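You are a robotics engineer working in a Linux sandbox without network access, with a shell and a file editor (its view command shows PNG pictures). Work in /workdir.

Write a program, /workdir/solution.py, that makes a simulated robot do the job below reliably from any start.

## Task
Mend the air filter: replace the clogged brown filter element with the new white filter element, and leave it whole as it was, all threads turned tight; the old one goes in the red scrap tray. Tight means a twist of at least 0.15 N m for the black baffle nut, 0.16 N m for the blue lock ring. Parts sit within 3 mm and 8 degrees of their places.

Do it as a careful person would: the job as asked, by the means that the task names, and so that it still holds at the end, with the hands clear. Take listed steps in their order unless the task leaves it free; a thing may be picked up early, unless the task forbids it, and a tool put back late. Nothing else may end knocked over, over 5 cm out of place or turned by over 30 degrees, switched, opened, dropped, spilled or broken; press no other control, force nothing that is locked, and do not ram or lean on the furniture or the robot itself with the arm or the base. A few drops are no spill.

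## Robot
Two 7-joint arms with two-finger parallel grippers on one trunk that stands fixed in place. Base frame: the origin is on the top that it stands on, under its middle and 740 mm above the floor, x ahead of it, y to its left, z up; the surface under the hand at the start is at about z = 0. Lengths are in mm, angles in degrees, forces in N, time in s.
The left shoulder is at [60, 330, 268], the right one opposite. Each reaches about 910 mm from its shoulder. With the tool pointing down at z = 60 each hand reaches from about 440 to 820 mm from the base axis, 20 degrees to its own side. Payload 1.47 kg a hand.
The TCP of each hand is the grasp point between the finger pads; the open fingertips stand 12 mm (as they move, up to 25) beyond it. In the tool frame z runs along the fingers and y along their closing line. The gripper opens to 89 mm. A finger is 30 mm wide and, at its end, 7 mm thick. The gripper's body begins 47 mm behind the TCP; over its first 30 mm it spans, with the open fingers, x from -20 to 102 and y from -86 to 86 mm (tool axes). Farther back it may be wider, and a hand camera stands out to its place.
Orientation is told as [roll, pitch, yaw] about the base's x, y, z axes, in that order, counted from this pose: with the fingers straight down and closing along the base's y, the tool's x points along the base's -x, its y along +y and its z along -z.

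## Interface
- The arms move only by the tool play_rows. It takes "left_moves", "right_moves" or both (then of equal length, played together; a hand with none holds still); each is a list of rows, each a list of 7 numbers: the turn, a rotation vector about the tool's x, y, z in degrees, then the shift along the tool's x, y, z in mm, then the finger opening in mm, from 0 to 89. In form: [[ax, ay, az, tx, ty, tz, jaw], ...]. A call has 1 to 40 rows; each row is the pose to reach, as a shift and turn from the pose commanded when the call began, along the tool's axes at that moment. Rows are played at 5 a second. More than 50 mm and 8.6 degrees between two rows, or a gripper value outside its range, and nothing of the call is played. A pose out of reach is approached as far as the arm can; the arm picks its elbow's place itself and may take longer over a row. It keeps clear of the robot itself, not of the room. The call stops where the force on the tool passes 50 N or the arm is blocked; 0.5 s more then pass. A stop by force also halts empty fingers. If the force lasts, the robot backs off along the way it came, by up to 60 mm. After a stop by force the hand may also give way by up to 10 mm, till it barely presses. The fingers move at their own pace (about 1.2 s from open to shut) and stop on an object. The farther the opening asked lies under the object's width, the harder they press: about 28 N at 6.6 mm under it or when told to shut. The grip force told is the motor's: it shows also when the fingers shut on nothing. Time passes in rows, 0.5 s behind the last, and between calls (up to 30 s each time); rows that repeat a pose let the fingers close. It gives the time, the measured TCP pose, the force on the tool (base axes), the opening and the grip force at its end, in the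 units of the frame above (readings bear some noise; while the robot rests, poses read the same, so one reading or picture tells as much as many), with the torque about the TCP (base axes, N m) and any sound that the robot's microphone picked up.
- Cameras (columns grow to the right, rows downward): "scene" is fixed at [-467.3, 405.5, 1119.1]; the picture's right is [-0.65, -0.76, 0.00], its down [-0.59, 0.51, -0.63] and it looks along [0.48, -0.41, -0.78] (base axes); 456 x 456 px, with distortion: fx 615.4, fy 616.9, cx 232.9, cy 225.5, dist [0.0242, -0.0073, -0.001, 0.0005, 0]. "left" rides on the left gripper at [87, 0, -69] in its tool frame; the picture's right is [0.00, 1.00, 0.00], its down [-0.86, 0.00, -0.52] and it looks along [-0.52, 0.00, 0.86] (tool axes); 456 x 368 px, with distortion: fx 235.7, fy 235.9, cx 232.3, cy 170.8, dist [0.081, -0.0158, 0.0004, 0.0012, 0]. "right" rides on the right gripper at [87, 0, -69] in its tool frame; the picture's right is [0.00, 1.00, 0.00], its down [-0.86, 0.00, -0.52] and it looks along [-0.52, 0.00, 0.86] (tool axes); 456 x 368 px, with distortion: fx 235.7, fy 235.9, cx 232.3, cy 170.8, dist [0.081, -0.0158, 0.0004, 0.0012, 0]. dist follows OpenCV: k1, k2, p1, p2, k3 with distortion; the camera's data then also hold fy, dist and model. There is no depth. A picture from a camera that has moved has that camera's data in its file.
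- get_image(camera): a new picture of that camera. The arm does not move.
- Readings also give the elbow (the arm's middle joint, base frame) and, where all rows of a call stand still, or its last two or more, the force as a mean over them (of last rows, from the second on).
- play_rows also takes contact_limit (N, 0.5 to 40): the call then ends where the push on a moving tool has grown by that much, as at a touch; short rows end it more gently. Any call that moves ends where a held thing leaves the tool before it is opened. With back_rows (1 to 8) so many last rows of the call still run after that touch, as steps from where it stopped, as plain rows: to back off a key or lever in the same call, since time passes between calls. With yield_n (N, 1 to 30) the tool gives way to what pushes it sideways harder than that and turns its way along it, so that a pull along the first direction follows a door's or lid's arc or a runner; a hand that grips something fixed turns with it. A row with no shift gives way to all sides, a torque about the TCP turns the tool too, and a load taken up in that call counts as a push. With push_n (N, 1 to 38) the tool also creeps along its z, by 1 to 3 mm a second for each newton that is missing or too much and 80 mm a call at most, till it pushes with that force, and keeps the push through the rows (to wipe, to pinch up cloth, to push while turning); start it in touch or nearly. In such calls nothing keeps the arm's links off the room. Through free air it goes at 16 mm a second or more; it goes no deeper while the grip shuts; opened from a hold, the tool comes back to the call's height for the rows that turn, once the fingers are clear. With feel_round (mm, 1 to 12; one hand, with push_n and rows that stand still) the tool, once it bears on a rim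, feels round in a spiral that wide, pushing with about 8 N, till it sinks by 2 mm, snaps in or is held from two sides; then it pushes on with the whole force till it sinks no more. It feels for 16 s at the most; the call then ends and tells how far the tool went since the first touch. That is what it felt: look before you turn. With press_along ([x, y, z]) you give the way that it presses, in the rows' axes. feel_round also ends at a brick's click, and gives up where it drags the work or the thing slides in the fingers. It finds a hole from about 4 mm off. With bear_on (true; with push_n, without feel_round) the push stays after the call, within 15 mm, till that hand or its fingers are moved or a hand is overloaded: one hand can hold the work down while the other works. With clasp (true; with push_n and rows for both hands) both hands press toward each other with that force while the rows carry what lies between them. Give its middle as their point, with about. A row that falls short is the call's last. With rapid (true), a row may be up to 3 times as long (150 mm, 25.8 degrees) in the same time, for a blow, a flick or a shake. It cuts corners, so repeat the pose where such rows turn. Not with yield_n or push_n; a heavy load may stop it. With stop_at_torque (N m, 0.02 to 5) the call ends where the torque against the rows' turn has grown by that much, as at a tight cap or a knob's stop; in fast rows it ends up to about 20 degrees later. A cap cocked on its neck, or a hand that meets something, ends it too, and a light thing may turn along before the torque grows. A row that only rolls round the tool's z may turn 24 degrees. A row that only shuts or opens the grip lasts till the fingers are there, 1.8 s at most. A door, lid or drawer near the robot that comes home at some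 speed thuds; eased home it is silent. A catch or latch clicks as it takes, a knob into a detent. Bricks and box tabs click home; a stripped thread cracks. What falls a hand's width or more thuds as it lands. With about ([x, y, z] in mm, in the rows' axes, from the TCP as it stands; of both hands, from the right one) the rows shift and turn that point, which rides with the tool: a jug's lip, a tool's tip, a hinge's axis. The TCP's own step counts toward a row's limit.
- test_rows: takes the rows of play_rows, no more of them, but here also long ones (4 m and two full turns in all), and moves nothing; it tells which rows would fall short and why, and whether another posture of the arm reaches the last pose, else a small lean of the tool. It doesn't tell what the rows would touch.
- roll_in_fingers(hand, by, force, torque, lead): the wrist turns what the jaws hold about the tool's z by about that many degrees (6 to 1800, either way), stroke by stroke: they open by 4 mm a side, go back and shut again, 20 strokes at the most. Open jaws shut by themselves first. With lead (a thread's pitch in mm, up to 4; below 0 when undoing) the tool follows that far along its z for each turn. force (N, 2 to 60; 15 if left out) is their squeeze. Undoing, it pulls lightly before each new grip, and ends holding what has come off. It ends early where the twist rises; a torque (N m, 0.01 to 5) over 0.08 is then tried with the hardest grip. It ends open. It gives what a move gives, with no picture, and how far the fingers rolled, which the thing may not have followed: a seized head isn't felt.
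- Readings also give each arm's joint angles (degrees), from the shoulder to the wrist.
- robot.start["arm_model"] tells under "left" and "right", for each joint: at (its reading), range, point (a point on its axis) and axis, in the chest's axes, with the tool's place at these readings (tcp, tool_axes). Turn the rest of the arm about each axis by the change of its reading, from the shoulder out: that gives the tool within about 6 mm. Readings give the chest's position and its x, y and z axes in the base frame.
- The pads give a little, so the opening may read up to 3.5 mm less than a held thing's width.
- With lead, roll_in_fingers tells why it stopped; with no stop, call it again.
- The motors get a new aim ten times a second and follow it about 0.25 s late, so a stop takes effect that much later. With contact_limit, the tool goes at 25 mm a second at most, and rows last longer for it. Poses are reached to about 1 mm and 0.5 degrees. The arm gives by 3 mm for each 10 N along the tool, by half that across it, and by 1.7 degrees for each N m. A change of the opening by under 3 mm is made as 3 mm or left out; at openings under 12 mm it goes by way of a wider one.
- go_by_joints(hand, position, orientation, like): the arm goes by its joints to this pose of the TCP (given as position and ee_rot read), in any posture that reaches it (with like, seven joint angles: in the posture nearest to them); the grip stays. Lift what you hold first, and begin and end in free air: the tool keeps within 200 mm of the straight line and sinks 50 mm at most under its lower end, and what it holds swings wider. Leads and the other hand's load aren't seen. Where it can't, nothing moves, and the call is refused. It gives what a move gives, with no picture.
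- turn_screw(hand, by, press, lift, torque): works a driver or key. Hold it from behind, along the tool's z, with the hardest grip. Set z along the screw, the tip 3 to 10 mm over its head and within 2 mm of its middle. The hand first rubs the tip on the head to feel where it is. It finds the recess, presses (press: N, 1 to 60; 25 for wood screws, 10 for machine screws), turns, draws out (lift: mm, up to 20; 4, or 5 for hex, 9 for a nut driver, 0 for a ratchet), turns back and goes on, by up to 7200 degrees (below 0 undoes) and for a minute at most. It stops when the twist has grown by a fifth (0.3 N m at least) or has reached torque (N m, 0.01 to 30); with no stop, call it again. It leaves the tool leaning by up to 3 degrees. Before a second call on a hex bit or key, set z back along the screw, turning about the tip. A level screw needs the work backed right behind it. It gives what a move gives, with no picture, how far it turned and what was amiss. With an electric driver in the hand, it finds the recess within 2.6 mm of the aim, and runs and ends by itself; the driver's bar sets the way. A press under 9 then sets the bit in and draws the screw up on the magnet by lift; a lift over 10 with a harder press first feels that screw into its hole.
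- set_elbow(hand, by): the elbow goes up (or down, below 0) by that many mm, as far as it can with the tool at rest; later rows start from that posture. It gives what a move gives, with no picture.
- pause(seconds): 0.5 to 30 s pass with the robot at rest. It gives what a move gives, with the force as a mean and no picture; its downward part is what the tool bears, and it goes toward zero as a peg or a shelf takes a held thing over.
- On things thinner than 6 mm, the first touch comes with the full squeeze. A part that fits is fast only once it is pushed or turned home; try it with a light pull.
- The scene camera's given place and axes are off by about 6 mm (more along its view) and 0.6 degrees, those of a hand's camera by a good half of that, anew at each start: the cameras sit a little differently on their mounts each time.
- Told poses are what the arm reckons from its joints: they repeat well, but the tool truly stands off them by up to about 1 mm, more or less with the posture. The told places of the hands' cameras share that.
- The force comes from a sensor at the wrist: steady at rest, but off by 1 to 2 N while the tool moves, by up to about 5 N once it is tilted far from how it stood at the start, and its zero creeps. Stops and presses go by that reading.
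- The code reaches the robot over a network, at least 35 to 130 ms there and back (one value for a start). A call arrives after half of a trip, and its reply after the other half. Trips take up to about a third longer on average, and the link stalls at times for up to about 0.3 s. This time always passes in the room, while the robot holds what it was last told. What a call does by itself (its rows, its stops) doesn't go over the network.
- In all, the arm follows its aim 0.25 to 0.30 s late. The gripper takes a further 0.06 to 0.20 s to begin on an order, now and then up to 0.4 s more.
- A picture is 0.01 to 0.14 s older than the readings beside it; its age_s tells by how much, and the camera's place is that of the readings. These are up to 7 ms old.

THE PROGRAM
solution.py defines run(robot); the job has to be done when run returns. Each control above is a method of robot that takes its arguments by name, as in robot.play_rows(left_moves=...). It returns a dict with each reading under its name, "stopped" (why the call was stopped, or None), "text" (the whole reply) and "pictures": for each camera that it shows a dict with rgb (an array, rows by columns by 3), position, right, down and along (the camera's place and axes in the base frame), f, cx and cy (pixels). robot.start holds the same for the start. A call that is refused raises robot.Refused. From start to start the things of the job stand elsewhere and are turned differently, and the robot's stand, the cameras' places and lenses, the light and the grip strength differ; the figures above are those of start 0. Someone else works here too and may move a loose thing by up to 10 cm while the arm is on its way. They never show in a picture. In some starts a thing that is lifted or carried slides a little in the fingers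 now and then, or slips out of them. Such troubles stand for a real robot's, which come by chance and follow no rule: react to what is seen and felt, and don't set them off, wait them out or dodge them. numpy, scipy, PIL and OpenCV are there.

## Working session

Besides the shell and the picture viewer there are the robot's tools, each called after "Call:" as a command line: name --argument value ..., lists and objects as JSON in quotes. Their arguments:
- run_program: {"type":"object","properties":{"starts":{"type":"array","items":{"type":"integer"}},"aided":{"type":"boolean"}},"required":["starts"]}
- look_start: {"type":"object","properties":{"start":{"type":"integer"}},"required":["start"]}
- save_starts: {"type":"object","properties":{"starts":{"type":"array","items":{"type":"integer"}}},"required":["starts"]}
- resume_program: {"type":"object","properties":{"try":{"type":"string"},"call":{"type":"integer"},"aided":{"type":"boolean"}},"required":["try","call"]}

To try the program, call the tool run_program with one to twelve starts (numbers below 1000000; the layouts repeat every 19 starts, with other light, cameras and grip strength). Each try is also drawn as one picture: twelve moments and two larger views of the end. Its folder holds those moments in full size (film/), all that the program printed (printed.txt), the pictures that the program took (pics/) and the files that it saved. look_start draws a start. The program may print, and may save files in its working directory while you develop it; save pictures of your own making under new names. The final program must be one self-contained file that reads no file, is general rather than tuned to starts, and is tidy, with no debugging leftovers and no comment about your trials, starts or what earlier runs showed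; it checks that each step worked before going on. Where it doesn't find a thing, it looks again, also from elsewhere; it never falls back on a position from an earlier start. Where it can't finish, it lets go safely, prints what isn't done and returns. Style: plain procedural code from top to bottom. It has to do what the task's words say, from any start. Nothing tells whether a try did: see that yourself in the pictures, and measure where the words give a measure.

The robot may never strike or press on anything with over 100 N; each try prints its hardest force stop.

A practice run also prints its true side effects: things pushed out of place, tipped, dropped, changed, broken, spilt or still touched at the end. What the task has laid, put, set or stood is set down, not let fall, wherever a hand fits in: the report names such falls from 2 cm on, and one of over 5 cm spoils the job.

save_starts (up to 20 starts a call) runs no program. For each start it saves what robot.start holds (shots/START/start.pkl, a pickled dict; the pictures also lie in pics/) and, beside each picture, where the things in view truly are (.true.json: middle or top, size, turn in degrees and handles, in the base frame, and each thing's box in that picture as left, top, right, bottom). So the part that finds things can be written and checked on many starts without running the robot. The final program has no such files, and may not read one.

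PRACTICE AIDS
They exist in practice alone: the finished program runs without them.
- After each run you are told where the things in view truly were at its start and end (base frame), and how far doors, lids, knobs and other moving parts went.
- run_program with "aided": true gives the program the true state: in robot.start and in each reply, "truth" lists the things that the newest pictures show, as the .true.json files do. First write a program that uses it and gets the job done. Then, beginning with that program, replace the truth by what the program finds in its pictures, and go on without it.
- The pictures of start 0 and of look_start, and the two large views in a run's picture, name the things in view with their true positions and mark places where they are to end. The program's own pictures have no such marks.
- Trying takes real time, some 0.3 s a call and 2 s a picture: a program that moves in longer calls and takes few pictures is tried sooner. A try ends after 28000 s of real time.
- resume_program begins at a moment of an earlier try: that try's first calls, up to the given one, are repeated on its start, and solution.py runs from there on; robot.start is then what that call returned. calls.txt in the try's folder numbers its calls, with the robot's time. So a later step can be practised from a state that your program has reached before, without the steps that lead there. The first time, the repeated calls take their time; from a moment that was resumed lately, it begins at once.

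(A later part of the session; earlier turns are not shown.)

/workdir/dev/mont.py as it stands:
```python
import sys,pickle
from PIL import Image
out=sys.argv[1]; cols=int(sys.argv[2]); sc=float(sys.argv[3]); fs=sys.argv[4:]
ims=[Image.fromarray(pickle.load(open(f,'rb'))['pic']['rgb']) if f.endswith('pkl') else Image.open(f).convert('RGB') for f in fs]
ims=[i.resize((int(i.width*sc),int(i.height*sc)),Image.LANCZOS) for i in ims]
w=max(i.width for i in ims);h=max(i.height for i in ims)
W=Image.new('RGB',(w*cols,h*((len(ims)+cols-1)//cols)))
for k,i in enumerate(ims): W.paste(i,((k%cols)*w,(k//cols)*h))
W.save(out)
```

View /tmp/m.png

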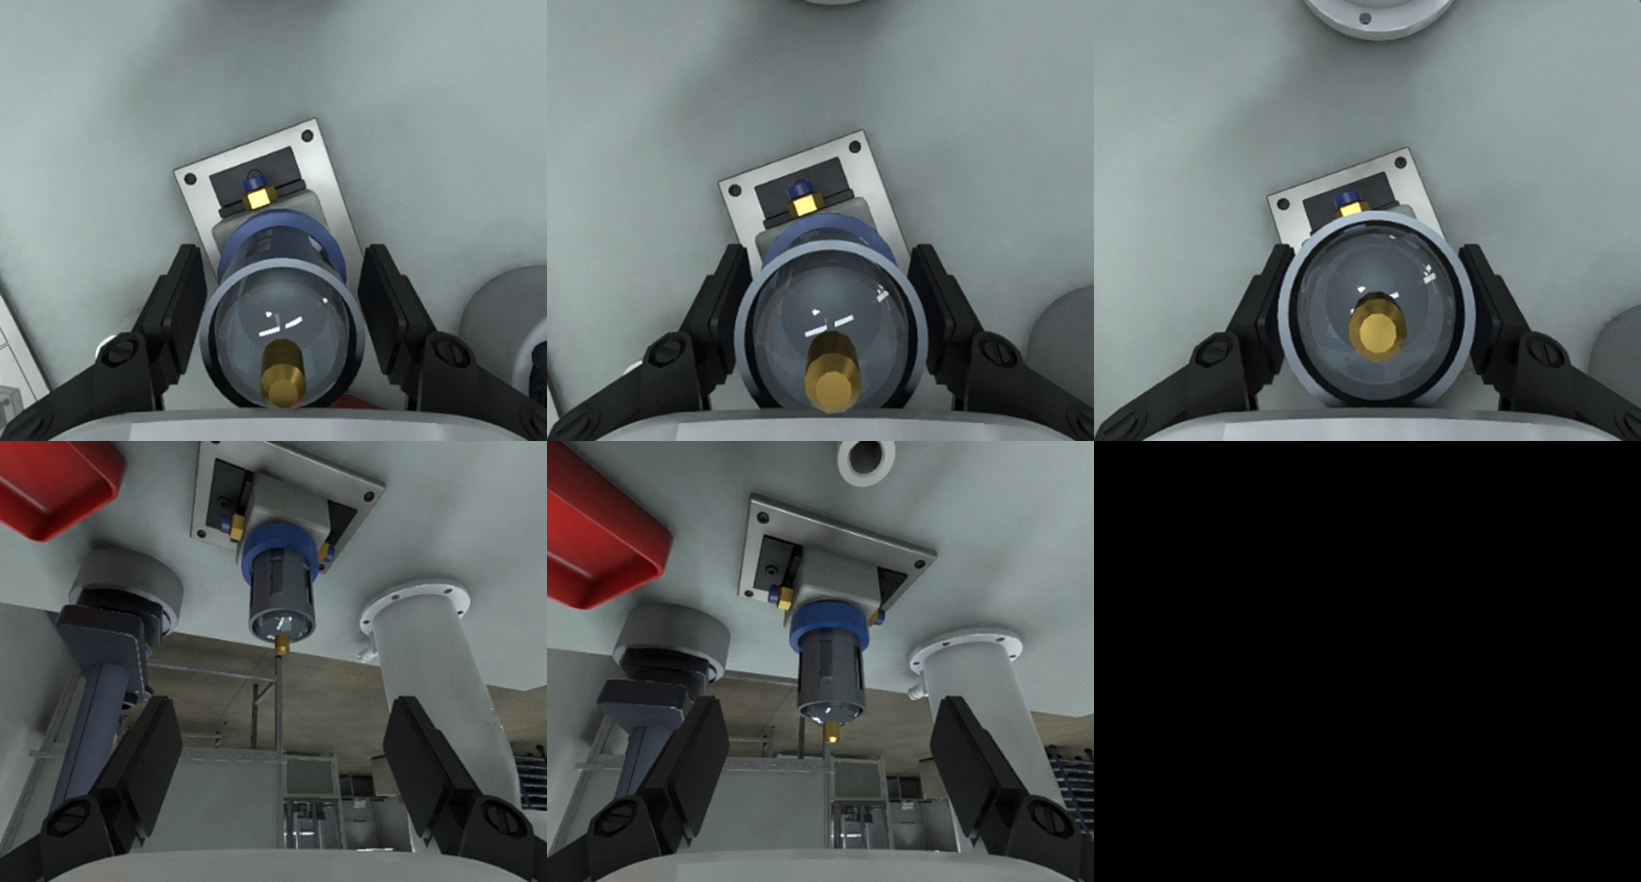

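```bash
cd /workdir; cat > dev/lib1.py <<'E'
import numpy as np, cv2, pickle
from scipy.spatial.transform import Rotation as Rot
np.set_printoptions(precision=2,suppress=True,linewidth=200)
R0=np.diag([-1.,1.,-1.]); UP=np.array([0,0,1.])
S={}
def rot(rpy): return Rot.from_euler('xyz',rpy,degrees=True).as_matrix()@R0
def pose(h='left'):
    r=S['r']; return np.array(r[h+'_position'],float), rot(r[h+'_ee_rot'])
def sync(h='left'): S[h]=pose(h)
def note(r,tag='',h='left'):
    if 'left_position' in r: S['r']=r
    if tag is None and not r.get('stopped'): return r
    p,R=pose(h); pc,Rc=S[h]
    print(tag,'t',r.get('time_s'),'p',r.get(h+'_position'),r.get(h+'_ee_rot'),'err',p-pc,Rot.from_matrix(R@Rc.T).as_rotvec(degrees=True),'F',r.get(h+'_contact_force'),'T',r.get(h+'_torque'),'w',r.get(h+'_gripper_width'),r.get(h+'_grasp_force'),'q',np.round(r.get(h+'_joint angles')).astype(int) if S.get('q') else '',str(r.get('stopped') or '')[:130])
    ex=[l for l in r['text'].split('\n') if not l.startswith(('left_','right_','time_s','chest','left joints','right joints','stopped in row'))]
    if ex: print('    |',' / '.join(ex))
    return r
def play(poses,jaw,h='left',tag=None,**kw):
    jaws=jaw if np.ndim(jaw) else [jaw]*len(poses)
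    for i in range(0,len(poses),40):
        p0,Rc=S[h]
        ch=poses[i:i+40]
        rows=[[*map(float,Rot.from_matrix(Rc.T@R).as_rotvec(degrees=True)),*map(float,Rc.T@(p-p0)),float(j)] for (p,R),j in zip(ch,jaws[i:i+40])]
        r=S['robot'].play_rows(**{h+'_moves':rows},**kw)
        S[h]=ch[-1]
        note(r,tag,h)
        if r['stopped'] or 'out of reach' in r['text'] or 'push_n' in kw or 'yield_n' in kw:
            if tag is None: print('   ',r['text'].split('\n')[-1])
            sync(h); break
    return r
def line(p,R,h='left',step=40,astep=8):
    p0,Rc=S[h]; p=np.array(p,float)
    rv=Rot.from_matrix(R@Rc.T).as_rotvec()
    n=int(max(1,np.ceil(np.linalg.norm(p-p0)/step),np.ceil(np.degrees(np.linalg.norm(rv))/astep)))
    return [(p0+(p-p0)*k/n,Rot.from_rotvec(rv*k/n).as_matrix()@Rc) for k in range(1,n+1)]
def go(p,R,jaw,step=40,astep=8,tag=None,h='left',**kw):
    return play(line(p,R,h,step,astep),jaw,h,tag,**kw)
def grip(jaw,tag=None,h='left'): return play([S[h]],jaw,h,tag)
def pause(s=0.5,tag='pause'): return note(S['robot'].pause(seconds=s),tag)
def snap(name,cam='left'):
    r=S['robot'].get_image(camera=cam); pic=r['pictures'][cam]
    pickle.dump({'pic':pic,'r':{k:v for k,v in S['r'].items() if k!='pictures'},'truth':r.get('truth')},open(name+'.pkl','wb'))
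    S['truth']=r.get('truth')
    return pic
def truth(name,lst=None):
    for t in (lst or S['robot'].start['truth']):
        if name in t['name']: return t
def tell(name,tag=''):
    t=truth(name,S['truth']); print('  TRUTH',tag,t and {k:t.get(k) for k in ('name','centre','yaw','tilt','foot_top_z')})
def init(robot):
    S['robot']=robot; S['r']=robot.start; sync('left'); sync('right')
def ringpose(c,az,zt=62.0,th=30.,ut=-3.):
    R=rot([0,th,az]); u=np.array([np.cos(np.radians(az)),np.sin(np.radians(az)),0])
    return np.array([c[0],c[1],zt])+u*ut-R[:,2]*21.2, R
E
cat > dev/e3.py <<'E'
def run(robot):
    init(robot); S['q']=1
    c=np.array([140,-120,0.])
    go([300,-600,400],rot([0,0,-40]),89,h='right',tag='right')
    go(c+[0,0,300],rot([0,0,0]),89,tag='a'); pause(); pause(2)
    go(*ringpose(c,-10,170),70,tag='b'); pause()
    go(*ringpose(c,-10,100),70,tag='c'); pause()
    go(*ringpose(c,-10,62),70,step=5,contact_limit=4,tag='d'); pause()
    snap('r0'); tell('ring')
    for k in range(3):
        grip(50,'grip'); pause()
        for j in range(4):
            play([ringpose(c,-10+20*j+a,62) for a in (5,10,15,20)],50,tag='turn')
        snap(f'r{k+1}'); tell('ring')
        grip(68,'open')
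        play([ringpose(c,a,62) for a in np.linspace(62,-10,10)],68,tag='back')
    snap('s','scene')
E
cat dev/lib1.py dev/e3.py > solution.py
```

```text
(no output)
```

Call:
run_program --starts '[0]' --aided true

```text
start 0: the program ran to its end; ended at 55 s after 39 calls; force stops 0; side effects: none; picture: runs/004_start0/film.png
truly, at the start (base frame, mm): new white filter element middle [247.0, -98.0, 18.0], turned -4.0 degrees; clear filter bowl middle [140.0, -120.0, 95.0], turned -90.0 degrees; grey bowl guard middle [140.0, -120.0, 90.0], turned -90.0 degrees; black baffle nut middle [140.0, -120.0, 95.0], turned -90.0 degrees; blue lock ring middle [140.0, -120.0, 61.0], turned -90.0 degrees; scrap top [144.0, 73.0, 4.0], turned -132.0 degrees; leaflet middle [420.0, -219.0, 133.0], turned -89.0 degrees; red scrap tray middle [144.0, 73.0, 18.0], turned -132.0 degrees
truly, at the end (base frame, mm): new white filter element middle [247.0, -98.0, 18.0], turned -4.0 degrees; clear filter bowl middle [140.0, -120.0, 95.0], turned -90.0 degrees; grey bowl guard middle [140.0, -120.0, 90.0], turned -90.0 degrees; black baffle nut middle [140.0, -120.0, 95.0], turned -90.0 degrees; blue lock ring middle [140.0, -120.0, 63.0], turned 150.0 degrees; clogged brown filter element middle [140.0, -120.0, 70.0], turned -90.0 degrees; scrap top [144.0, 73.0, 4.0], turned -132.0 degrees; red scrap tray middle [144.0, 73.0, 18.0], turned -132.0 degrees; leaflet middle [420.0, -219.0, 133.0], turned -89.0 degrees

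turn t 37.2 p [145.1, -114.3, 81.0] [0.2, 30.1, 50.0] err [ 0.21 -0.12  0.64] [ 0.03  0.2  -0.1 ] F [0.9, -0.6, -0.1] T [0.03, 0.04, -0.03] w 58.0 27.4 q [  58    6   15  141   58   28 -109] 
turn t 38.6 p [142.7, -112.8, 81.2] [0.1, 29.8, 69.8] err [0.1  0.06 0.84] [ 0.22  0.01 -0.25] F [0.4, -1.1, 0.1] T [0.02, 0.08, 0.0] w 58.0 27.3 q [ 62   4  19 145  72  14 -98] 
  TRUTH  {'name': 'blue lock ring', 'centre': [140.0, -120.0, 62.0], 'yaw': 70.0, 'tilt': 0, 'foot_top_z': [54.0, 70.0]}
open t 39.9 p [142.6, -112.7, 81.1] [0.1, 29.8, 69.8] err [0.   0.16 0.74] [ 0.22  0.01 -0.25] F [-0.1, -0.4, -0.1] T [0.02, -0.02, 0.0] w 67.9 0.2 q [ 62   4  19 145  72  14 -98] 
back t 42.5 p [147.6, -120.5, 81.1] [-0.2, 30.1, -10.2] err [0.12 0.82 0.74] [-0.15  0.13 -0.1 ] F [-0.1, -0.5, -0.1] T [0.06, 0.0, -0.04] w 67.9 0.1 q [  56   22   12  116   24   62 -137] 
grip t 44.4 p [147.9, -121.4, 81.3] [-0.2, 29.9, -10.1] err [ 0.42 -0.08  0.94] [-0.19 -0.07 -0.  ] F [1.5, -2.2, -0.2] T [-0.16, 0.07, 0.02] w 57.4 27.7 q [  57   22   12  116   24   61 -136] 
pause t 45.5 p [147.9, -121.3, 81.3] [-0.3, 29.9, -10.1] err [0.42 0.02 0.94] [-0.27 -0.05  0.05] F [1.9, -2.2, 0.0] T [-0.29, 0.1, -0.01] w 57.4 27.0 q [  57   22   12  116   24   61 -136] 
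turn t 46.9 p [148.0, -118.6, 81.5] [-0.3, 30.1, 10.0] err [0.52 0.08 1.14] [-0.27  0.05  0.15] F [2.3, -3.7, -0.1] T [-0.12, -0.03, -0.02] w 57.4 26.9 q [  55   16   12  125   34   51 -127] 
turn t 48.3 p [146.9, -115.9, 81.5] [-0.4, 30.0, 29.6] err [0.32 0.3  1.14] [-0.3  -0.17 -0.2 ] F [1.4, -3.4, 0.0] T [0.01, -0.07, 0.0] w 57.4 27.4 q [  56   11   14  134   45   40 -118] 
turn t 49.7 p [145.2, -113.9, 81.5] [-0.2, 30.1, 49.9] err [0.31 0.28 1.14] [-0.19 -0.07  0.  ] F [0.7, -1.2, 0.3] T [0.03, 0.03, -0.01] w 57.4 27.0 q [  57    6   16  141   59   27 -109] 
turn t 51.1 p [142.8, -112.5, 81.8] [0.0, 30.1, 70.0] err [0.2  0.36 1.44] [-0.09  0.03 -0.  ] F [-0.6, -0.2, 2.3] T [0.06, 0.04, -0.05] w 57.4 27.0 q [ 61   4  20 145  73  13 -99] 
  TRUTH  {'name': 'blue lock ring', 'centre': [140.0, -120.0, 63.0], 'yaw': 150.0, 'tilt': 0, 'foot_top_z': [55.0, 71.0]}
open t 52.4 p [143.0, -112.2, 81.1] [0.1, 30.1, 70.0] err [0.4  0.66 0.74] [-0.06  0.12 -0.05] F [-0.1, -0.3, 0.0] T [0.02, -0.01, -0.01] w 68.5 0.1 q [  61    4   20  145   74   13 -100] 
back t 55.0 p [147.7, -121.1, 81.1] [-0.2, 29.9, -10.0] err [0.22 0.22 0.74] [-0.19 -0.07  0.1 ] F [0.1, -0.5, 0.0] T [0.04, 0.02, -0.03] w 68.5 0.0 q [  56   22   12  116   24   61 -136]
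```

```bash
cd /workdir; d=$(ls -d runs/* | tail -1); cat $d/printed.txt | cut -c1-260
```

```text
right t 1.6 p [299.6, -600.0, 400.3] [0.3, 0.1, -40.2] err [-0.4  0.   0.3] [ 0.29 -0.12 -0.2 ] F [0.1, -0.6, -0.2] T [0.05, 0.01, -0.01] w 88.7 0.1 q [-78 -23  22 109   9  92 163] 
a t 4.4 p [141.2, -119.3, 300.1] [0.0, 0.0, 0.0] err [1.2 0.7 0.1] [0. 0. 0.] F [-0.4, -0.3, 0.0] T [0.04, -0.06, 0.0] w 88.7 0.1 q [  62   -5   18  110    1   74 -101] 
pause t 5.5 p [141.0, -119.3, 300.1] [0.0, 0.0, 0.0] err [1.  0.7 0.1] [0. 0. 0.] F [-0.1, -0.3, 0.1] T [0.05, -0.03, 0.0] w 88.7 0.1 q [  62   -5   18  110    1   74 -101] 
pause t 8.0 p [141.0, -119.3, 300.1] [0.0, 0.0, 0.0] err [1.  0.7 0.1] [0. 0. 0.] F [-0.2, -0.5, -0.1] T [0.07, -0.03, 0.0] w 88.7 0.2 q [  62   -5   18  110    1   74 -101] 
b t 10.2 p [147.4, -121.2, 188.2] [0.0, 29.9, -9.9] err [-0.08  0.12 -0.16] [-0.02 -0.1   0.1 ] F [-0.1, -0.2, 0.2] T [0.01, -0.02, -0.01] w 70.1 0.1 q [  55   12   13  110   23   76 -131] 
pause t 11.3 p [147.4, -121.1, 188.2] [0.0, 29.9, -9.9] err [-0.08  0.22 -0.16] [-0.02 -0.1   0.1 ] F [-0.1, -0.2, 0.2] T [0.02, -0.02, -0.01] w 70.1 0.0 q [  55   12   13  110   23   76 -131] 
c t 12.4 p [146.9, -121.4, 118.3] [0.0, 29.9, -9.9] err [-0.58 -0.08 -0.06] [-0.02 -0.1   0.1 ] F [-0.3, -0.3, -0.2] T [0.03, -0.04, -0.01] w 70.1 0.2 q [  58   18   11  114   24   66 -135] 
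pause t 13.5 p [147.0, -121.5, 118.7] [0.0, 29.9, -9.9] err [-0.48 -0.18  0.34] [-0.02 -0.1   0.1 ] F [-0.1, -0.3, 0.3] T [0.02, -0.04, -0.02] w 70.1 0.1 q [  58   18   11  114   24   66 -135] 
d t 15.7 p [147.2, -121.4, 80.9] [0.0, 29.9, -9.9] err [-0.28 -0.08  0.54] [-0.02 -0.1   0.1 ] F [-0.2, -0.2, 0.1] T [0.03, -0.02, 0.0] w 70.1 0.0 q [  58   22   11  116   24   61 -136] 
pause t 16.8 p [147.2, -121.3, 81.0] [0.0, 29.9, -9.9] err [-0.28  0.02  0.64] [-0.02 -0.1   0.1 ] F [-0.2, -0.2, 0.2] T [0.02, -0.03, 0.0] w 70.1 0.0 q [  58   22   11  116   24   61 -136] 
  TRUTH  {'name': 'blue lock ring', 'centre': [140.0, -120.0, 61.0], 'yaw': -90.0, 'tilt': 0, 'foot_top_z': [53.0, 69.0]}
grip t 18.8 p [147.3, -121.4, 81.1] [-0.1, 29.9, -10.0] err [-0.18 -0.08  0.74] [-0.1  -0.08  0.05] F [0.0, -0.4, 0.3] T [0.04, 0.01, -0.05] w 57.4 27.5 q [  58   22   11  116   24   61 -136] 
pause t 19.9 p [147.3, -121.4, 81.1] [-0.1, 29.9, -10.1] err [-0.18 -0.08  0.74] [-0.1  -0.08 -0.05] F [-0.1, -0.5, 0.2] T [0.05, 0.0, -0.08] w 57.4 26.8 q [  58   22   11  116   24   61 -136] 
turn t 21.2 p [147.7, -118.6, 81.2] [-0.2, 29.9, 9.9] err [0.22 0.08 0.84] [-0.15 -0.13 -0.  ] F [0.1, -0.6, 0.1] T [0.03, -0.02, -0.14] w 57.4 27.0 q [  56   16   11  125   34   51 -127] 
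turn t 22.6 p [146.4, -116.3, 81.4] [-0.3, 29.9, 29.7] err [-0.18 -0.1   1.04] [-0.18 -0.22 -0.15] F [-0.7, 0.3, 0.0] T [0.05, -0.05, 0.01] w 57.4 27.8 q [  57   11   12  134   46   40 -118] 
turn t 24.3 p [144.9, -114.2, 81.4] [-0.4, 30.1, 49.8] err [ 0.01 -0.02  1.04] [-0.3 -0.2  0. ] F [-1.0, 1.0, 3.1] T [0.02, -0.01, -0.04] w 57.4 27.6 q [  59    6   15  141   59   27 -109] 
turn t 25.7 p [142.4, -112.8, 81.4] [-0.3, 30.2, 70.1] err [-0.2   0.06  1.04] [-0.28 -0.18  0.25] F [1.1, -2.3, 1.6] T [-0.07, -0.13, 0.0] w 57.4 27.3 q [  62    4   19  145   74   13 -100] 
  TRUTH  {'name': 'blue lock ring', 'centre': [140.0, -120.0, 62.0], 'yaw': -10.0, 'tilt': 0, 'foot_top_z': [54.0, 70.0]}
open t 27.2 p [142.4, -112.3, 81.0] [0.3, 30.0, 70.4] err [-0.2   0.56  0.64] [0.09 0.24 0.25] F [0.0, -0.3, 0.1] T [0.04, 0.01, -0.02] w 68.5 0.0 q [ 62   4  19 145  73  14 -99] 
back t 30.0 p [147.7, -121.2, 80.4] [0.1, 30.0, -9.9] err [0.22 0.12 0.04] [ 0.09 -0.01  0.05] F [-0.2, -0.3, -0.2] T [0.02, -0.01, -0.01] w 68.5 0.1 q [  57   22   12  115   24   62 -136] 
grip t 31.9 p [147.4, -121.4, 80.7] [0.1, 30.0, -10.0] err [-0.08 -0.08  0.34] [ 0.09 -0.02 -0.05] F [-0.2, -0.4, 0.3] T [0.03, -0.03, -0.02] w 58.0 27.3 q [  57   22   12  115   24   62 -136] 
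pause t 33.0 p [147.4, -121.4, 80.7] [0.1, 30.0, -10.0] err [-0.08 -0.08  0.34] [ 0.09 -0.02 -0.05] F [-0.3, -0.3, 0.2] T [0.04, -0.03, -0.02] w 58.0 27.4 q [  57   22   12  115   24   62 -136] 
turn t 34.4 p [147.6, -118.9, 80.8] [0.1, 30.0, 9.9] err [ 0.12 -0.22  0.44] [ 0.09  0.01 -0.15] F [0.0, 0.3, 0.4] T [0.03, -0.06, 0.01] w 58.0 27.4 q [  56   16   12  125   34   51 -127] 
turn t 35.8 p [146.6, -116.1, 80.9] [0.1, 30.0, 30.1] err [0.02 0.1  0.54] [0.07 0.04 0.05] F [0.6, -0.6, -0.2] T [0.06, 0.0, -0.05] w 58.0 27.8 q [  56   11   13  134   45   40 -118] 
turn t 37.2 p [145.1, -114.3, 81.0] [0.2, 30.1, 50.0] err [ 0.21 -0.12  0.64] [ 0.03  0.2  -0.1 ] F [0.9, -0.6, -0.1] T [0.03, 0.04, -0.03] w 58.0 27.4 q [  58    6   15  141   58   28 -109] 
turn t 38.6 p [142.7, -112.8, 81.2] [0.1, 29.8, 69.8] err [0.1  0.06 0.84] [ 0.22  0.01 -0.25] F [0.4, -1.1, 0.1] T [0.02, 0.08, 0.0] w 58.0 27.3 q [ 62   4  19 145  72  14 -98] 
  TRUTH  {'name': 'blue lock ring', 'centre': [140.0, -120.0, 62.0], 'yaw': 70.0, 'tilt': 0, 'foot_top_z': [54.0, 70.0]}
open t 39.9 p [142.6, -112.7, 81.1] [0.1, 29.8, 69.8] err [0.   0.16 0.74] [ 0.22  0.01 -0.25] F [-0.1, -0.4, -0.1] T [0.02, -0.02, 0.0] w 67.9 0.2 q [ 62   4  19 145  72  14 -98] 
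back t 42.5 p [147.6, -120.5, 81.1] [-0.2, 30.1, -10.2] err [0.12 0.82 0.74] [-0.15  0.13 -0.1 ] F [-0.1, -0.5, -0.1] T [0.06, 0.0, -0.04] w 67.9 0.1 q [  56   22   12  116   24   62 -137] 
grip t 44.4 p [147.9, -121.4, 81.3] [-0.2, 29.9, -10.1] err [ 0.42 -0.08  0.94] [-0.19 -0.07 -0.  ] F [1.5, -2.2, -0.2] T [-0.16, 0.07, 0.02] w 57.4 27.7 q [  57   22   12  116   24   61 -136] 
pause t 45.5 p [147.9, -121.3, 81.3] [-0.3, 29.9, -10.1] err [0.42 0.02 0.94] [-0.27 -0.05  0.05] F [1.9, -2.2, 0.0] T [-0.29, 0.1, -0.01] w 57.4 27.0 q [  57   22   12  116   24   61 -136] 
turn t 46.9 p [148.0, -118.6, 81.5] [-0.3, 30.1, 10.0] err [0.52 0.08 1.14] [-0.27  0.05  0.15] F [2.3, -3.7, -0.1] T [-0.12, -0.03, -0.02] w 57.4 26.9 q [  55   16   12  125   34   51 -127] 
turn t 48.3 p [146.9, -115.9, 81.5] [-0.4, 30.0, 29.6] err [0.32 0.3  1.14] [-0.3  -0.17 -0.2 ] F [1.4, -3.4, 0.0] T [0.01, -0.07, 0.0] w 57.4 27.4 q [  56   11   14  134   45   40 -118] 
turn t 49.7 p [145.2, -113.9, 81.5] [-0.2, 30.1, 49.9] err [0.31 0.28 1.14] [-0.19 -0.07  0.  ] F [0.7, -1.2, 0.3] T [0.03, 0.03, -0.01] w 57.4 27.0 q [  57    6   16  141   59   27 -109] 
turn t 51.1 p [142.8, -112.5, 81.8] [0.0, 30.1, 70.0] err [0.2  0.36 1.44] [-0.09  0.03 -0.  ] F [-0.6, -0.2, 2.3] T [0.06, 0.04, -0.05] w 57.4 27.0 q [ 61   4  20 145  73  13 -99] 
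  TRUTH  {'name': 'blue lock ring', 'centre': [140.0, -120.0, 63.0], 'yaw': 150.0, 'tilt': 0, 'foot_top_z': [55.0, 71.0]}
open t 52.4 p [143.0, -112.2, 81.1] [0.1, 30.1, 70.0] err [0.4  0.66 0.74] [-0.06  0.12 -0.05] F [-0.1, -0.3, 0.0] T [0.02, -0.01, -0.01] w 68.5 0.1 q [  61    4   20  145   74   13 -100] 
back t 55.0 p [147.7, -121.1, 81.1] [-0.2, 29.9, -10.0] err [0.22 0.22 0.74] [-0.19 -0.07  0.1 ] F [0.1, -0.5, 0.0] T [0.04, 0.02, -0.03] w 68.5 0.0 q [  56   22   12  116   24   61 -136] 
```

```bash
cd /workdir; cat > dev/e4.py <<'E'
def run(robot):
    init(robot)
    c=np.array([140,-120,0.])
    z=62+2.0
    for k in range(12):
        go(*ringpose(c,-10,z),68)
        grip(50)
        play([ringpose(c,-10+a,z+a/120) for a in np.linspace(8,80,10)],50,tag='turn')
        z+=80/120
        r=go(*ringpose(c,70,z+3),50,step=1,tag='pull')
        snap(f'r{k+1}'); tell('ring')
        if abs(r['left_contact_force'][2])<2: break
        go(*ringpose(c,70,z),50)
        grip(68)
        play([ringpose(c,a,z) for a in np.linspace(62,-10,10)],68)
    for dz in (10,20,40,60,80,100):
        r=go(*ringpose(c,70,z+dz),50,step=4,contact_limit=6,tag='lift')
        if r['stopped']: break
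    snap('up'); tell('ring'); tell('guard'); tell('bowl')
    snap('s','scene')
E
cat dev/lib1.py dev/e4.py > solution.py
```

```text
(no output)
```

Call:
resume_program --try "004_start0" --call 38 --aided true

```text
start 0: the program ran to its end; ended at 127 s after 53 calls; force stops 0; side effects: af ring is still touched; picture: runs/005_start0/film.png
truly, at the start (base frame, mm): new white filter element middle [247.0, -98.0, 18.0], turned -4.0 degrees; clear filter bowl middle [140.0, -120.0, 95.0], turned -90.0 degrees; grey bowl guard middle [140.0, -120.0, 90.0], turned -90.0 degrees; black baffle nut middle [140.0, -120.0, 95.0], turned -90.0 degrees; blue lock ring middle [140.0, -120.0, 61.0], turned -90.0 degrees; scrap top [144.0, 73.0, 4.0], turned -132.0 degrees; leaflet middle [420.0, -219.0, 133.0], turned -89.0 degrees; red scrap tray middle [144.0, 73.0, 18.0], turned -132.0 degrees
truly, at the end (base frame, mm): new white filter element middle [247.0, -98.0, 18.0], turned -4.0 degrees; clear filter bowl middle [140.0, -120.0, 95.0], turned -90.0 degrees; grey bowl guard middle [140.0, -120.0, 90.0], turned -90.0 degrees; black baffle nut middle [140.0, -120.0, 95.0], turned -90.0 degrees; blue lock ring middle [140.0, -120.0, 166.0], turned -90.0 degrees; scrap top [144.0, 73.0, 4.0], turned -132.0 degrees; red scrap tray middle [144.0, 73.0, 18.0], turned -132.0 degrees; leaflet middle [420.0, -219.0, 133.0], turned -89.0 degrees
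] w 57.7 26.9 q  
pull t 95.1 p [142.6, -112.7, 85.1] [-0.1, 30.0, 69.9] err [ 0.    0.16 -2.93] [-0.03 -0.08 -0.05] F [2.0, -5.9, -6.3] T [-0.03, -0.02, -0.04] w 57.7 27.0 q  
  TRUTH  {'name': 'blue lock ring', 'centre': [140.0, -120.0, 64.0], 'yaw': 110.0, 'tilt': 0, 'foot_top_z': [56.0, 72.0]}
turn t 104.9 p [142.5, -112.8, 85.4] [-0.1, 29.7, 69.9] err [-0.1   0.06 -0.29] [ 0.25 -0.18 -0.05] F [1.5, -3.9, -0.2] T [-0.05, -0.01, -0.05] w 57.7 26.8 q  
pull t 106.1 p [142.5, -112.8, 85.5] [0.0, 29.6, 70.1] err [-0.1   0.06 -3.19] [ 0.38 -0.14  0.1 ] F [2.6, -7.2, -7.6] T [-0.11, -0.05, -0.03] w 57.7 27.1 q  
  TRUTH  {'name': 'blue lock ring', 'centre': [140.0, -120.0, 65.0], 'yaw': -170.0, 'tilt': 0, 'foot_top_z': [57.0, 73.0]}
turn t 116.1 p [142.4, -112.2, 86.0] [-0.1, 29.9, 69.8] err [-0.2   0.66 -0.36] [ 0.06 -0.12 -0.15] F [0.0, 0.0, 2.4] T [0.05, 0.02, -0.01] w 58.0 27.1 q  
pull t 117.3 p [142.6, -112.2, 89.5] [-0.1, 30.0, 69.7] err [0.   0.66 0.14] [-0.03 -0.08 -0.25] F [0.3, -0.3, -0.4] T [0.01, 0.05, -0.04] w 58.0 26.9 q  
  TRUTH  {'name': 'blue lock ring', 'centre': [140.0, -120.0, 69.0], 'yaw': -90.0, 'tilt': 0, 'foot_top_z': [60.0, 77.0]}
lift t 118.4 p [142.3, -112.3, 96.1] [-0.1, 30.0, 69.7] err [-0.3   0.56 -0.26] [-0.03 -0.08 -0.25] F [-0.1, -0.3, -0.7] T [-0.01, -0.01, -0.01] w 58.0 27.6 q  
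lift t 119.6 p [142.1, -112.6, 106.2] [-0.1, 29.9, 69.7] err [-0.5   0.26 -0.16] [ 0.06 -0.12 -0.25] F [0.0, -0.2, -0.3] T [0.0, 0.0, -0.01] w 58.0 27.1 q  
lift t 121.2 p [142.1, -112.3, 126.6] [-0.1, 30.0, 69.7] err [-0.5   0.56  0.24] [-0.03 -0.08 -0.25] F [-0.1, -0.7, -0.5] T [0.05, 0.0, -0.03] w 58.0 27.0 q  
lift t 123.0 p [142.3, -112.2, 146.8] [-0.1, 30.0, 69.7] err [-0.3   0.66  0.44] [-0.03 -0.08 -0.25] F [0.0, -0.3, -0.5] T [0.0, 0.02, -0.02] w 58.0 27.5 q  
lift t 124.6 p [142.4, -112.2, 166.5] [-0.1, 29.9, 69.7] err [-0.2   0.66  0.14] [ 0.06 -0.12 -0.25] F [0.2, -0.4, -0.4] T [0.01, 0.04, -0.04] w 58.0 27.4 q  
lift t 126.4 p [142.7, -112.6, 186.5] [-0.1, 30.0, 69.7] err [0.1  0.26 0.14] [-0.03 -0.08 -0.25] F [-0.1, -0.3, -0.4] T [0.01, 0.01, -0.03] w 58.0 27.5 q  
  TRUTH  {'name': 'blue lock ring', 'centre': [140.0, -120.0, 166.0], 'yaw': -90.0, 'tilt': 0, 'foot_top_z': [158.0, 174.0]}
  TRUTH  {'name': 'grey bowl guard', 'centre': [140.0, -120.0, 90.0], 'yaw': -90.0, 'tilt': 0, 'foot_top_z': [61.0, 119.0]}
  TRUTH  {'name': 'clear filter bowl', 'centre': [140.0, -120.0, 95.0], 'yaw': -90.0, 'tilt': 0, 'foot_top_z': [52.0, 138.0]}
```

```bash
cd /workdir; d=$(ls -d runs/* | tail -1); head -14 $d/printed.txt | cut -c1-200; tail -3 $d/calls.txt
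cat > dev/e5.py <<'E'
def down(p,R,jaw,dz,lim=4,tag='down'):
    return go(np.array(p)-[0,0,dz],R,jaw,step=4,contact_limit=lim,tag=tag)
def run(robot):
    init(robot)
    c=np.array([140,-120,0.])
    spots={'ring':(300,170),'guard':(330,80),'bowl':(400,170),'nut':(400,60)}
    go(*ringpose(spots['ring'],70,168),50)
    go(*ringpose(spots['ring'],70,22),50)
    down(*S['left'],50,20,tag='ring down'); snap('ringdown'); tell('ring')
    grip(75); go(*ringpose(spots['ring'],70,80),75); snap('ringleft'); tell('ring')
    R=rot([0,0,0])
    go([250,50,200],R,89); go(c+[0,0,200],R,89); snap('noring')
    # guard: fingertips at z=96
    go(c+[0,0,118],R,70); grip(40,'guard grip')
    for dz in (3,10,30,60,90): go(c+[0,0,118+dz],R,40,step=5,contact_limit=6,tag='lift')
    snap('guardup'); tell('guard'); tell('bowl')
    s=np.array([*spots['guard'],0.]); go(s+[0,0,208],R,40); go(s+[0,0,70],R,40); down(*S['left'],40,20,tag='guard down'); snap('guarddown'); tell('guard')
    grip(70); go(s+[0,0,140],R,70); snap('guardleft'); tell('guard')
    go(s+[0,0,200],R,70); go(c+[0,0,200],R,70); snap('noguard')
    go(c+[0,0,115],R,70); grip(34,'bowl grip')
    for dz in (3,10,30,60,90): go(c+[0,0,115+dz],R,34,step=5,contact_limit=6,tag='lift')
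    snap('bowlup'); tell('bowl')
    s=np.array([*spots['bowl'],0.]); go(s+[0,0,205],R,34); go(s+[0,0,75],R,34); down(*S['left'],34,20,tag='bowl down'); snap('bowldown'); tell('bowl')
    grip(70); go(s+[0,0,160],R,70); snap('bowlleft'); tell('bowl')
    go(s+[0,0,200],R,70); go(c+[0,0,200],R,70); go(c+[0,0,140],R,50); snap('nobowl')
    go(c+[0,0,114],R,50,step=4,contact_limit=4,tag='at nut'); grip(22,'nut grip'); snap('nutgrip')
    for k in range(5):
        r=note(robot.roll_in_fingers(hand='left',by=-360,force=25,lead=-1.0),'roll'); sync(); snap(f'nut{k}'); tell('nut')
        if r['left_grasp_force']>5: break
E
cat dev/lib1.py dev/e5.py > solution.py
```

```text
turn t 60.3 p [142.4, -113.2, 83.1] [-0.1, 30.1, 70.0] err [-0.2  -0.34  0.07] [-0.12 -0.05  0.05] F [0.4, -1.6, -0.2] T [-0.03, 0.0, 0.04] w 58.0 27.1 q  
pull t 61.5 p [142.4, -113.2, 83.1] [-0.1, 29.9, 69.9] err [-0.2  -0.34 -2.93] [ 0.06 -0.12 -0.05] F [1.4, -3.4, -6.3] T [-0.05, -0.05, 0.04] w 58.0 26.9 q  
  TRUTH  {'name': 'blue lock ring', 'centre': [140.0, -120.0, 63.0], 'yaw': -130.0, 'tilt': 0, 'foot_top_z': [55.0, 71.0]}
turn t 71.3 p [142.7, -112.9, 83.1] [-0.1, 30.1, 69.9] err [ 0.1  -0.04 -0.59] [-0.12 -0.05 -0.05] F [1.7, -4.0, -0.1] T [-0.02, 0.03, -0.02] w 57.7 27.1 q  
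pull t 72.5 p [142.7, -112.9, 83.1] [-0.1, 29.9, 69.9] err [ 0.1  -0.04 -3.59] [ 0.06 -0.12 -0.05] F [1.8, -5.4, -6.6] T [-0.06, -0.03, 0.03] w 57.7 27.2 q  
  TRUTH  {'name': 'blue lock ring', 'centre': [140.0, -120.0, 63.0], 'yaw': -50.0, 'tilt': 0, 'foot_top_z': [55.0, 71.0]}
turn t 82.7 p [142.5, -113.0, 84.6] [0.1, 30.0, 69.9] err [-0.1  -0.14  0.24] [ 0.03  0.08 -0.15] F [0.3, -2.2, 0.1] T [-0.05, 0.08, -0.04] w 57.7 27.3 q  
pull t 83.9 p [142.5, -113.0, 84.6] [0.1, 29.9, 69.9] err [-0.1  -0.14 -2.76] [ 0.12  0.05 -0.15] F [0.8, -3.1, -4.3] T [-0.07, 0.03, 0.02] w 57.7 26.8 q  
  TRUTH  {'name': 'blue lock ring', 'centre': [140.0, -120.0, 64.0], 'yaw': 30.0, 'tilt': 0, 'foot_top_z': [56.0, 72.0]}
turn t 93.9 p [142.6, -112.7, 85.1] [-0.1, 30.1, 69.7] err [0.   0.16 0.07] [-0.12 -0.05 -0.25] F [1.5, -3.8, 0.0] T [-0.04, 0.05, 0.01] w 57.7 26.9 q  
pull t 95.1 p [142.6, -112.7, 85.1] [-0.1, 30.0, 69.9] err [ 0.    0.16 -2.93] [-0.03 -0.08 -0.05] F [2.0, -5.9, -6.3] T [-0.03, -0.02, -0.04] w 57.7 27.0 q  
  TRUTH  {'name': 'blue lock ring', 'centre': [140.0, -120.0, 64.0], 'yaw': 110.0, 'tilt': 0, 'foot_top_z': [56.0, 72.0]}
turn t 104.9 p [142.5, -112.8, 85.4] [-0.1, 29.7, 69.9] err [-0.1   0.06 -0.29] [ 0.25 -0.18 -0.05] F [1.5, -3.9, -0.2] T [-0.05, -0.01, -0.05] w 57.7 26.8 q  
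pull t 106.1 p [142.5, -112.8, 85.5] [0.0, 29.6, 70.1] err [-0.1   0.06 -3.19] [ 0.38 -0.14  0.1 ] F [2.6, -7.2, -7.6] T [-0.11, -0.05, -0.03] w 57.7 27.1 q  
89 126.4 s play_rows
90 126.5 s get_image
91 126.5 s get_image
```

Call:
resume_program --try "005_start0" --call 89 --aided true

```text
start 0: the program ran to its end; ended at 363 s after 60 calls; force stops 0; side effects: none; picture: runs/006_start0/film.png
truly, at the start (base frame, mm): new white filter element middle [247.0, -98.0, 18.0], turned -4.0 degrees; clear filter bowl middle [140.0, -120.0, 95.0], turned -90.0 degrees; grey bowl guard middle [140.0, -120.0, 90.0], turned -90.0 degrees; black baffle nut middle [140.0, -120.0, 95.0], turned -90.0 degrees; blue lock ring middle [140.0, -120.0, 61.0], turned -90.0 degrees; scrap top [144.0, 73.0, 4.0], turned -132.0 degrees; leaflet middle [420.0, -219.0, 133.0], turned -89.0 degrees; red scrap tray middle [144.0, 73.0, 18.0], turned -132.0 degrees
truly, at the end (base frame, mm): new white filter element middle [247.0, -98.0, 18.0], turned -4.0 degrees; clear filter bowl middle [401.0, 171.0, 43.0], turned -95.0 degrees; grey bowl guard middle [329.0, 79.0, 29.0], turned -90.0 degrees; black baffle nut middle [140.0, -120.0, 100.0], turned -88.0 degrees; blue lock ring middle [299.0, 171.0, 8.0], turned -90.0 degrees; clogged brown filter element middle [140.0, -120.0, 70.0], turned -90.0 degrees; scrap top [144.0, 73.0, 4.0], turned -132.0 degrees; red scrap tray middle [144.0, 73.0, 18.0], turned -132.0 degrees; leaflet middle [420.0, -219.0, 133.0], turned -89.0 degrees
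84.0], 'yaw': -90.0, 'tilt': 0, 'foot_top_z': [141.0, 227.0]}
bowl down t 177.1 p [400.0, 170.4, 64.7] [0.0, 0.0, -0.1] err [0.  0.4 9.7] [-0.   0.  -0.1] F [-0.1, -0.5, 0.6] T [0.08, 0.01, -0.01] w 38.8 15.5 q  stopped in row 5 (left hand): the force on the tool changed by as much as was asked; the commanded pose now lies on the row's line
  TRUTH  {'name': 'clear filter bowl', 'centre': [401.0, 171.0, 43.0], 'yaw': -95.0, 'tilt': 0, 'foot_top_z': [0.0, 86.0]}
  TRUTH  {'name': 'clear filter bowl', 'centre': [401.0, 171.0, 43.0], 'yaw': -95.0, 'tilt': 0, 'foot_top_z': [0.0, 86.0]}
at nut t 187.9 p [140.0, -120.2, 115.1] [-0.1, 0.0, -0.1] err [ 0.  -0.2  1.1] [-0.1  0.  -0.1] F [0.0, -0.5, 0.3] T [0.07, 0.0, -0.02] w 49.9 0.0 q  
nut grip t 189.8 p [140.0, -120.0, 114.0] [0.0, 0.0, -0.1] err [0. 0. 0.] [ 0.   0.  -0.1] F [0.2, -0.8, 0.0] T [-0.01, -0.01, 0.01] w 30.1 27.0 q  
roll t 223.4 p [140.4, -120.2, 114.7] [-0.2, 0.1, 179.1] err [ 0.4 -0.2  0.7] [ -0.16  -0.31 179.1 ] F [-0.1, -0.7, -0.1] T [0.09, -0.01, -0.02] w 45.3 0.0 q  
    | fingers rolled: -360.0 / strokes: 4
  TRUTH  {'name': 'black baffle nut', 'centre': [140.0, -120.0, 96.0], 'yaw': -90.0, 'tilt': 0, 'foot_top_z': [89.0, 103.0]}
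roll t 258.1 p [139.3, -120.2, 116.0] [-0.4, -0.3, 179.4] err [-1.1  0.   1.3] [0.21 0.4  0.3 ] F [0.1, -0.8, -0.3] T [0.12, 0.0, -0.02] w 45.3 0.1 q  
    | fingers rolled: -360.0 / strokes: 3
  TRUTH  {'name': 'black baffle nut', 'centre': [140.0, -120.0, 97.0], 'yaw': -90.0, 'tilt': 0, 'foot_top_z': [90.0, 104.0]}
roll t 292.9 p [140.0, -119.9, 116.4] [0.1, -0.8, 179.0] err [0.7 0.3 0.4] [-0.49  0.51 -0.4 ] F [-0.2, -0.3, -0.4] T [0.04, -0.04, 0.0] w 45.0 0.0 q  
    | fingers rolled: -360.0 / strokes: 3
  TRUTH  {'name': 'black baffle nut', 'centre': [140.0, -120.0, 98.0], 'yaw': -90.0, 'tilt': 0, 'foot_top_z': [91.0, 105.0]}
roll t 327.9 p [140.3, -119.7, 116.9] [0.7, -0.8, 179.5] err [0.3 0.2 0.5] [-0.6   0.01  0.51] F [-0.4, -0.4, -0.2] T [0.07, -0.06, -0.01] w 45.3 0.0 q  
    | fingers rolled: -360.0 / strokes: 3
  TRUTH  {'name': 'black baffle nut', 'centre': [140.0, -120.0, 99.0], 'yaw': -89.0, 'tilt': 0, 'foot_top_z': [92.0, 106.0]}
roll t 362.7 p [139.8, -119.8, 118.2] [1.1, -0.8, 179.7] err [-0.5 -0.1  1.3] [-0.4   0.    0.21] F [-0.3, -0.5, -0.4] T [0.07, -0.05, -0.02] w 45.3 0.1 q  
    | fingers rolled: -360.0 / strokes: 3
  TRUTH  {'name': 'black baffle nut', 'centre': [140.0, -120.0, 100.0], 'yaw': -88.0, 'tilt': 0, 'foot_top_z': [93.0, 107.0]}
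```

```bash
cd /workdir; d=$(ls -d runs/* | tail -1); head -22 $d/printed.txt | cut -c1-200; tail -3 $d/calls.txt; cd $d; python3 ../../dev/mont.py /tmp/m.png 4 1 ringdown.pkl ringleft.pkl noring.pkl guardup.pkl guarddown.pkl guardleft.pkl noguard.pkl bowlup.pkl bowlleft.pkl nobowl.pkl nutgrip.pkl nut4.pkl
```

```text
ring down t 132.7 p [301.6, 178.6, 28.8] [0.2, 30.1, 70.1] err [-1.    1.46  8.44] [-0.03  0.2  -0.  ] F [0.1, -0.1, 0.4] T [0.02, 0.02, -0.02] w 58.0 27.2 q  stopped in row 5 (left hand): the force o
  TRUTH  {'name': 'blue lock ring', 'centre': [299.0, 171.0, 8.0], 'yaw': -90.0, 'tilt': 0, 'foot_top_z': [0.0, 16.0]}
  TRUTH  {'name': 'blue lock ring', 'centre': [299.0, 171.0, 8.0], 'yaw': -90.0, 'tilt': 0, 'foot_top_z': [0.0, 16.0]}
guard grip t 143.8 p [140.6, -121.0, 116.3] [0.1, -0.3, 0.3] err [ 0.6 -1.  -1.7] [ 0.1 -0.3  0.3] F [-0.2, -0.3, 0.2] T [0.05, -0.03, -0.01] w 45.0 15.9 q  
lift t 144.6 p [140.4, -121.2, 119.7] [0.1, -0.3, 0.3] err [ 0.4 -1.2 -1.3] [ 0.1 -0.3  0.3] F [0.2, -0.5, -0.6] T [0.08, 0.04, -0.02] w 45.0 15.6 q  
lift t 145.6 p [140.5, -121.7, 126.1] [0.1, -0.2, 0.3] err [ 0.5 -1.7 -1.9] [ 0.1 -0.2  0.3] F [0.1, -0.2, -0.7] T [0.02, 0.01, 0.0] w 45.0 16.7 q  
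lift t 147.0 p [140.4, -121.6, 146.6] [0.1, -0.3, 0.3] err [ 0.4 -1.6 -1.4] [ 0.1 -0.3  0.3] F [0.1, -0.5, -0.7] T [0.06, 0.0, -0.02] w 45.0 16.5 q  
lift t 148.8 p [140.6, -121.6, 176.6] [0.1, -0.2, 0.3] err [ 0.6 -1.6 -1.4] [ 0.1 -0.2  0.3] F [0.0, -0.4, -0.8] T [0.06, 0.01, -0.01] w 45.0 16.3 q  
lift t 150.6 p [141.3, -121.7, 206.6] [0.1, -0.3, 0.3] err [ 1.3 -1.7 -1.4] [ 0.1 -0.3  0.3] F [-0.1, -0.7, -0.4] T [0.09, -0.03, -0.02] w 45.0 15.8 q  
  TRUTH  {'name': 'grey bowl guard', 'centre': [140.0, -122.0, 180.0], 'yaw': -90.0, 'tilt': 0, 'foot_top_z': [151.0, 209.0]}
  TRUTH  {'name': 'clear filter bowl', 'centre': [140.0, -121.0, 95.0], 'yaw': -90.0, 'tilt': 0, 'foot_top_z': [52.0, 138.0]}
guard down t 155.7 p [330.6, 78.7, 54.9] [0.3, -0.1, 0.2] err [ 0.6 -1.3  4.9] [ 0.3 -0.1  0.2] F [-0.1, -0.8, -0.7] T [0.11, -0.01, -0.01] w 45.0 15.9 q  stopped in row 5 (left hand): the force on th
  TRUTH  {'name': 'grey bowl guard', 'centre': [329.0, 79.0, 30.0], 'yaw': -90.0, 'tilt': 0, 'foot_top_z': [1.0, 59.0]}
  TRUTH  {'name': 'grey bowl guard', 'centre': [329.0, 79.0, 29.0], 'yaw': -90.0, 'tilt': 0, 'foot_top_z': [0.0, 58.0]}
bowl grip t 164.6 p [139.2, -119.4, 115.9] [-0.1, 0.0, 0.1] err [-0.8  0.6  0.9] [-0.1 -0.   0.1] F [0.2, -0.7, -0.1] T [0.09, 0.02, -0.02] w 38.8 16.0 q  
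lift t 165.4 p [139.0, -119.3, 118.6] [-0.2, 0.0, 0.1] err [-1.   0.7  0.6] [-0.2 -0.   0.1] F [0.0, -0.6, -0.5] T [0.07, 0.01, -0.03] w 38.8 15.9 q  
lift t 166.4 p [139.5, -119.3, 125.9] [-0.1, 0.0, 0.1] err [-0.5  0.7  0.9] [-0.1 -0.   0.1] F [-0.1, -0.5, -0.1] T [0.07, -0.02, -0.04] w 38.8 15.6 q  
lift t 167.8 p [139.5, -119.2, 145.9] [-0.1, 0.0, 0.1] err [-0.5  0.8  0.9] [-0.1 -0.   0.1] F [0.0, -0.5, -0.7] T [0.07, 0.01, -0.02] w 38.8 16.3 q  
lift t 169.7 p [139.4, -118.9, 175.9] [-0.2, 0.0, 0.1] err [-0.6  1.1  0.9] [-0.2 -0.   0.1] F [0.0, -0.4, -0.5] T [0.05, 0.0, -0.02] w 38.8 16.3 q  
lift t 171.5 p [139.9, -118.7, 205.5] [-0.2, 0.0, 0.1] err [-0.1  1.3  0.5] [-0.2 -0.   0.1] F [0.2, -0.3, -0.6] T [0.04, 0.01, -0.02] w 38.8 15.9 q  
  TRUTH  {'name': 'clear filter bowl', 'centre': [140.0, -119.0, 184.0], 'yaw': -90.0, 'tilt': 0, 'foot_top_z': [141.0, 227.0]}
bowl down t 177.1 p [400.0, 170.4, 64.7] [0.0, 0.0, -0.1] err [0.  0.4 9.7] [-0.   0.  -0.1] F [-0.1, -0.5, 0.6] T [0.08, 0.01, -0.01] w 38.8 15.5 q  stopped in row 5 (left hand): the force on the too
147 327.9 s get_image
148 362.7 s roll_in_fingers
149 362.8 s get_image
```

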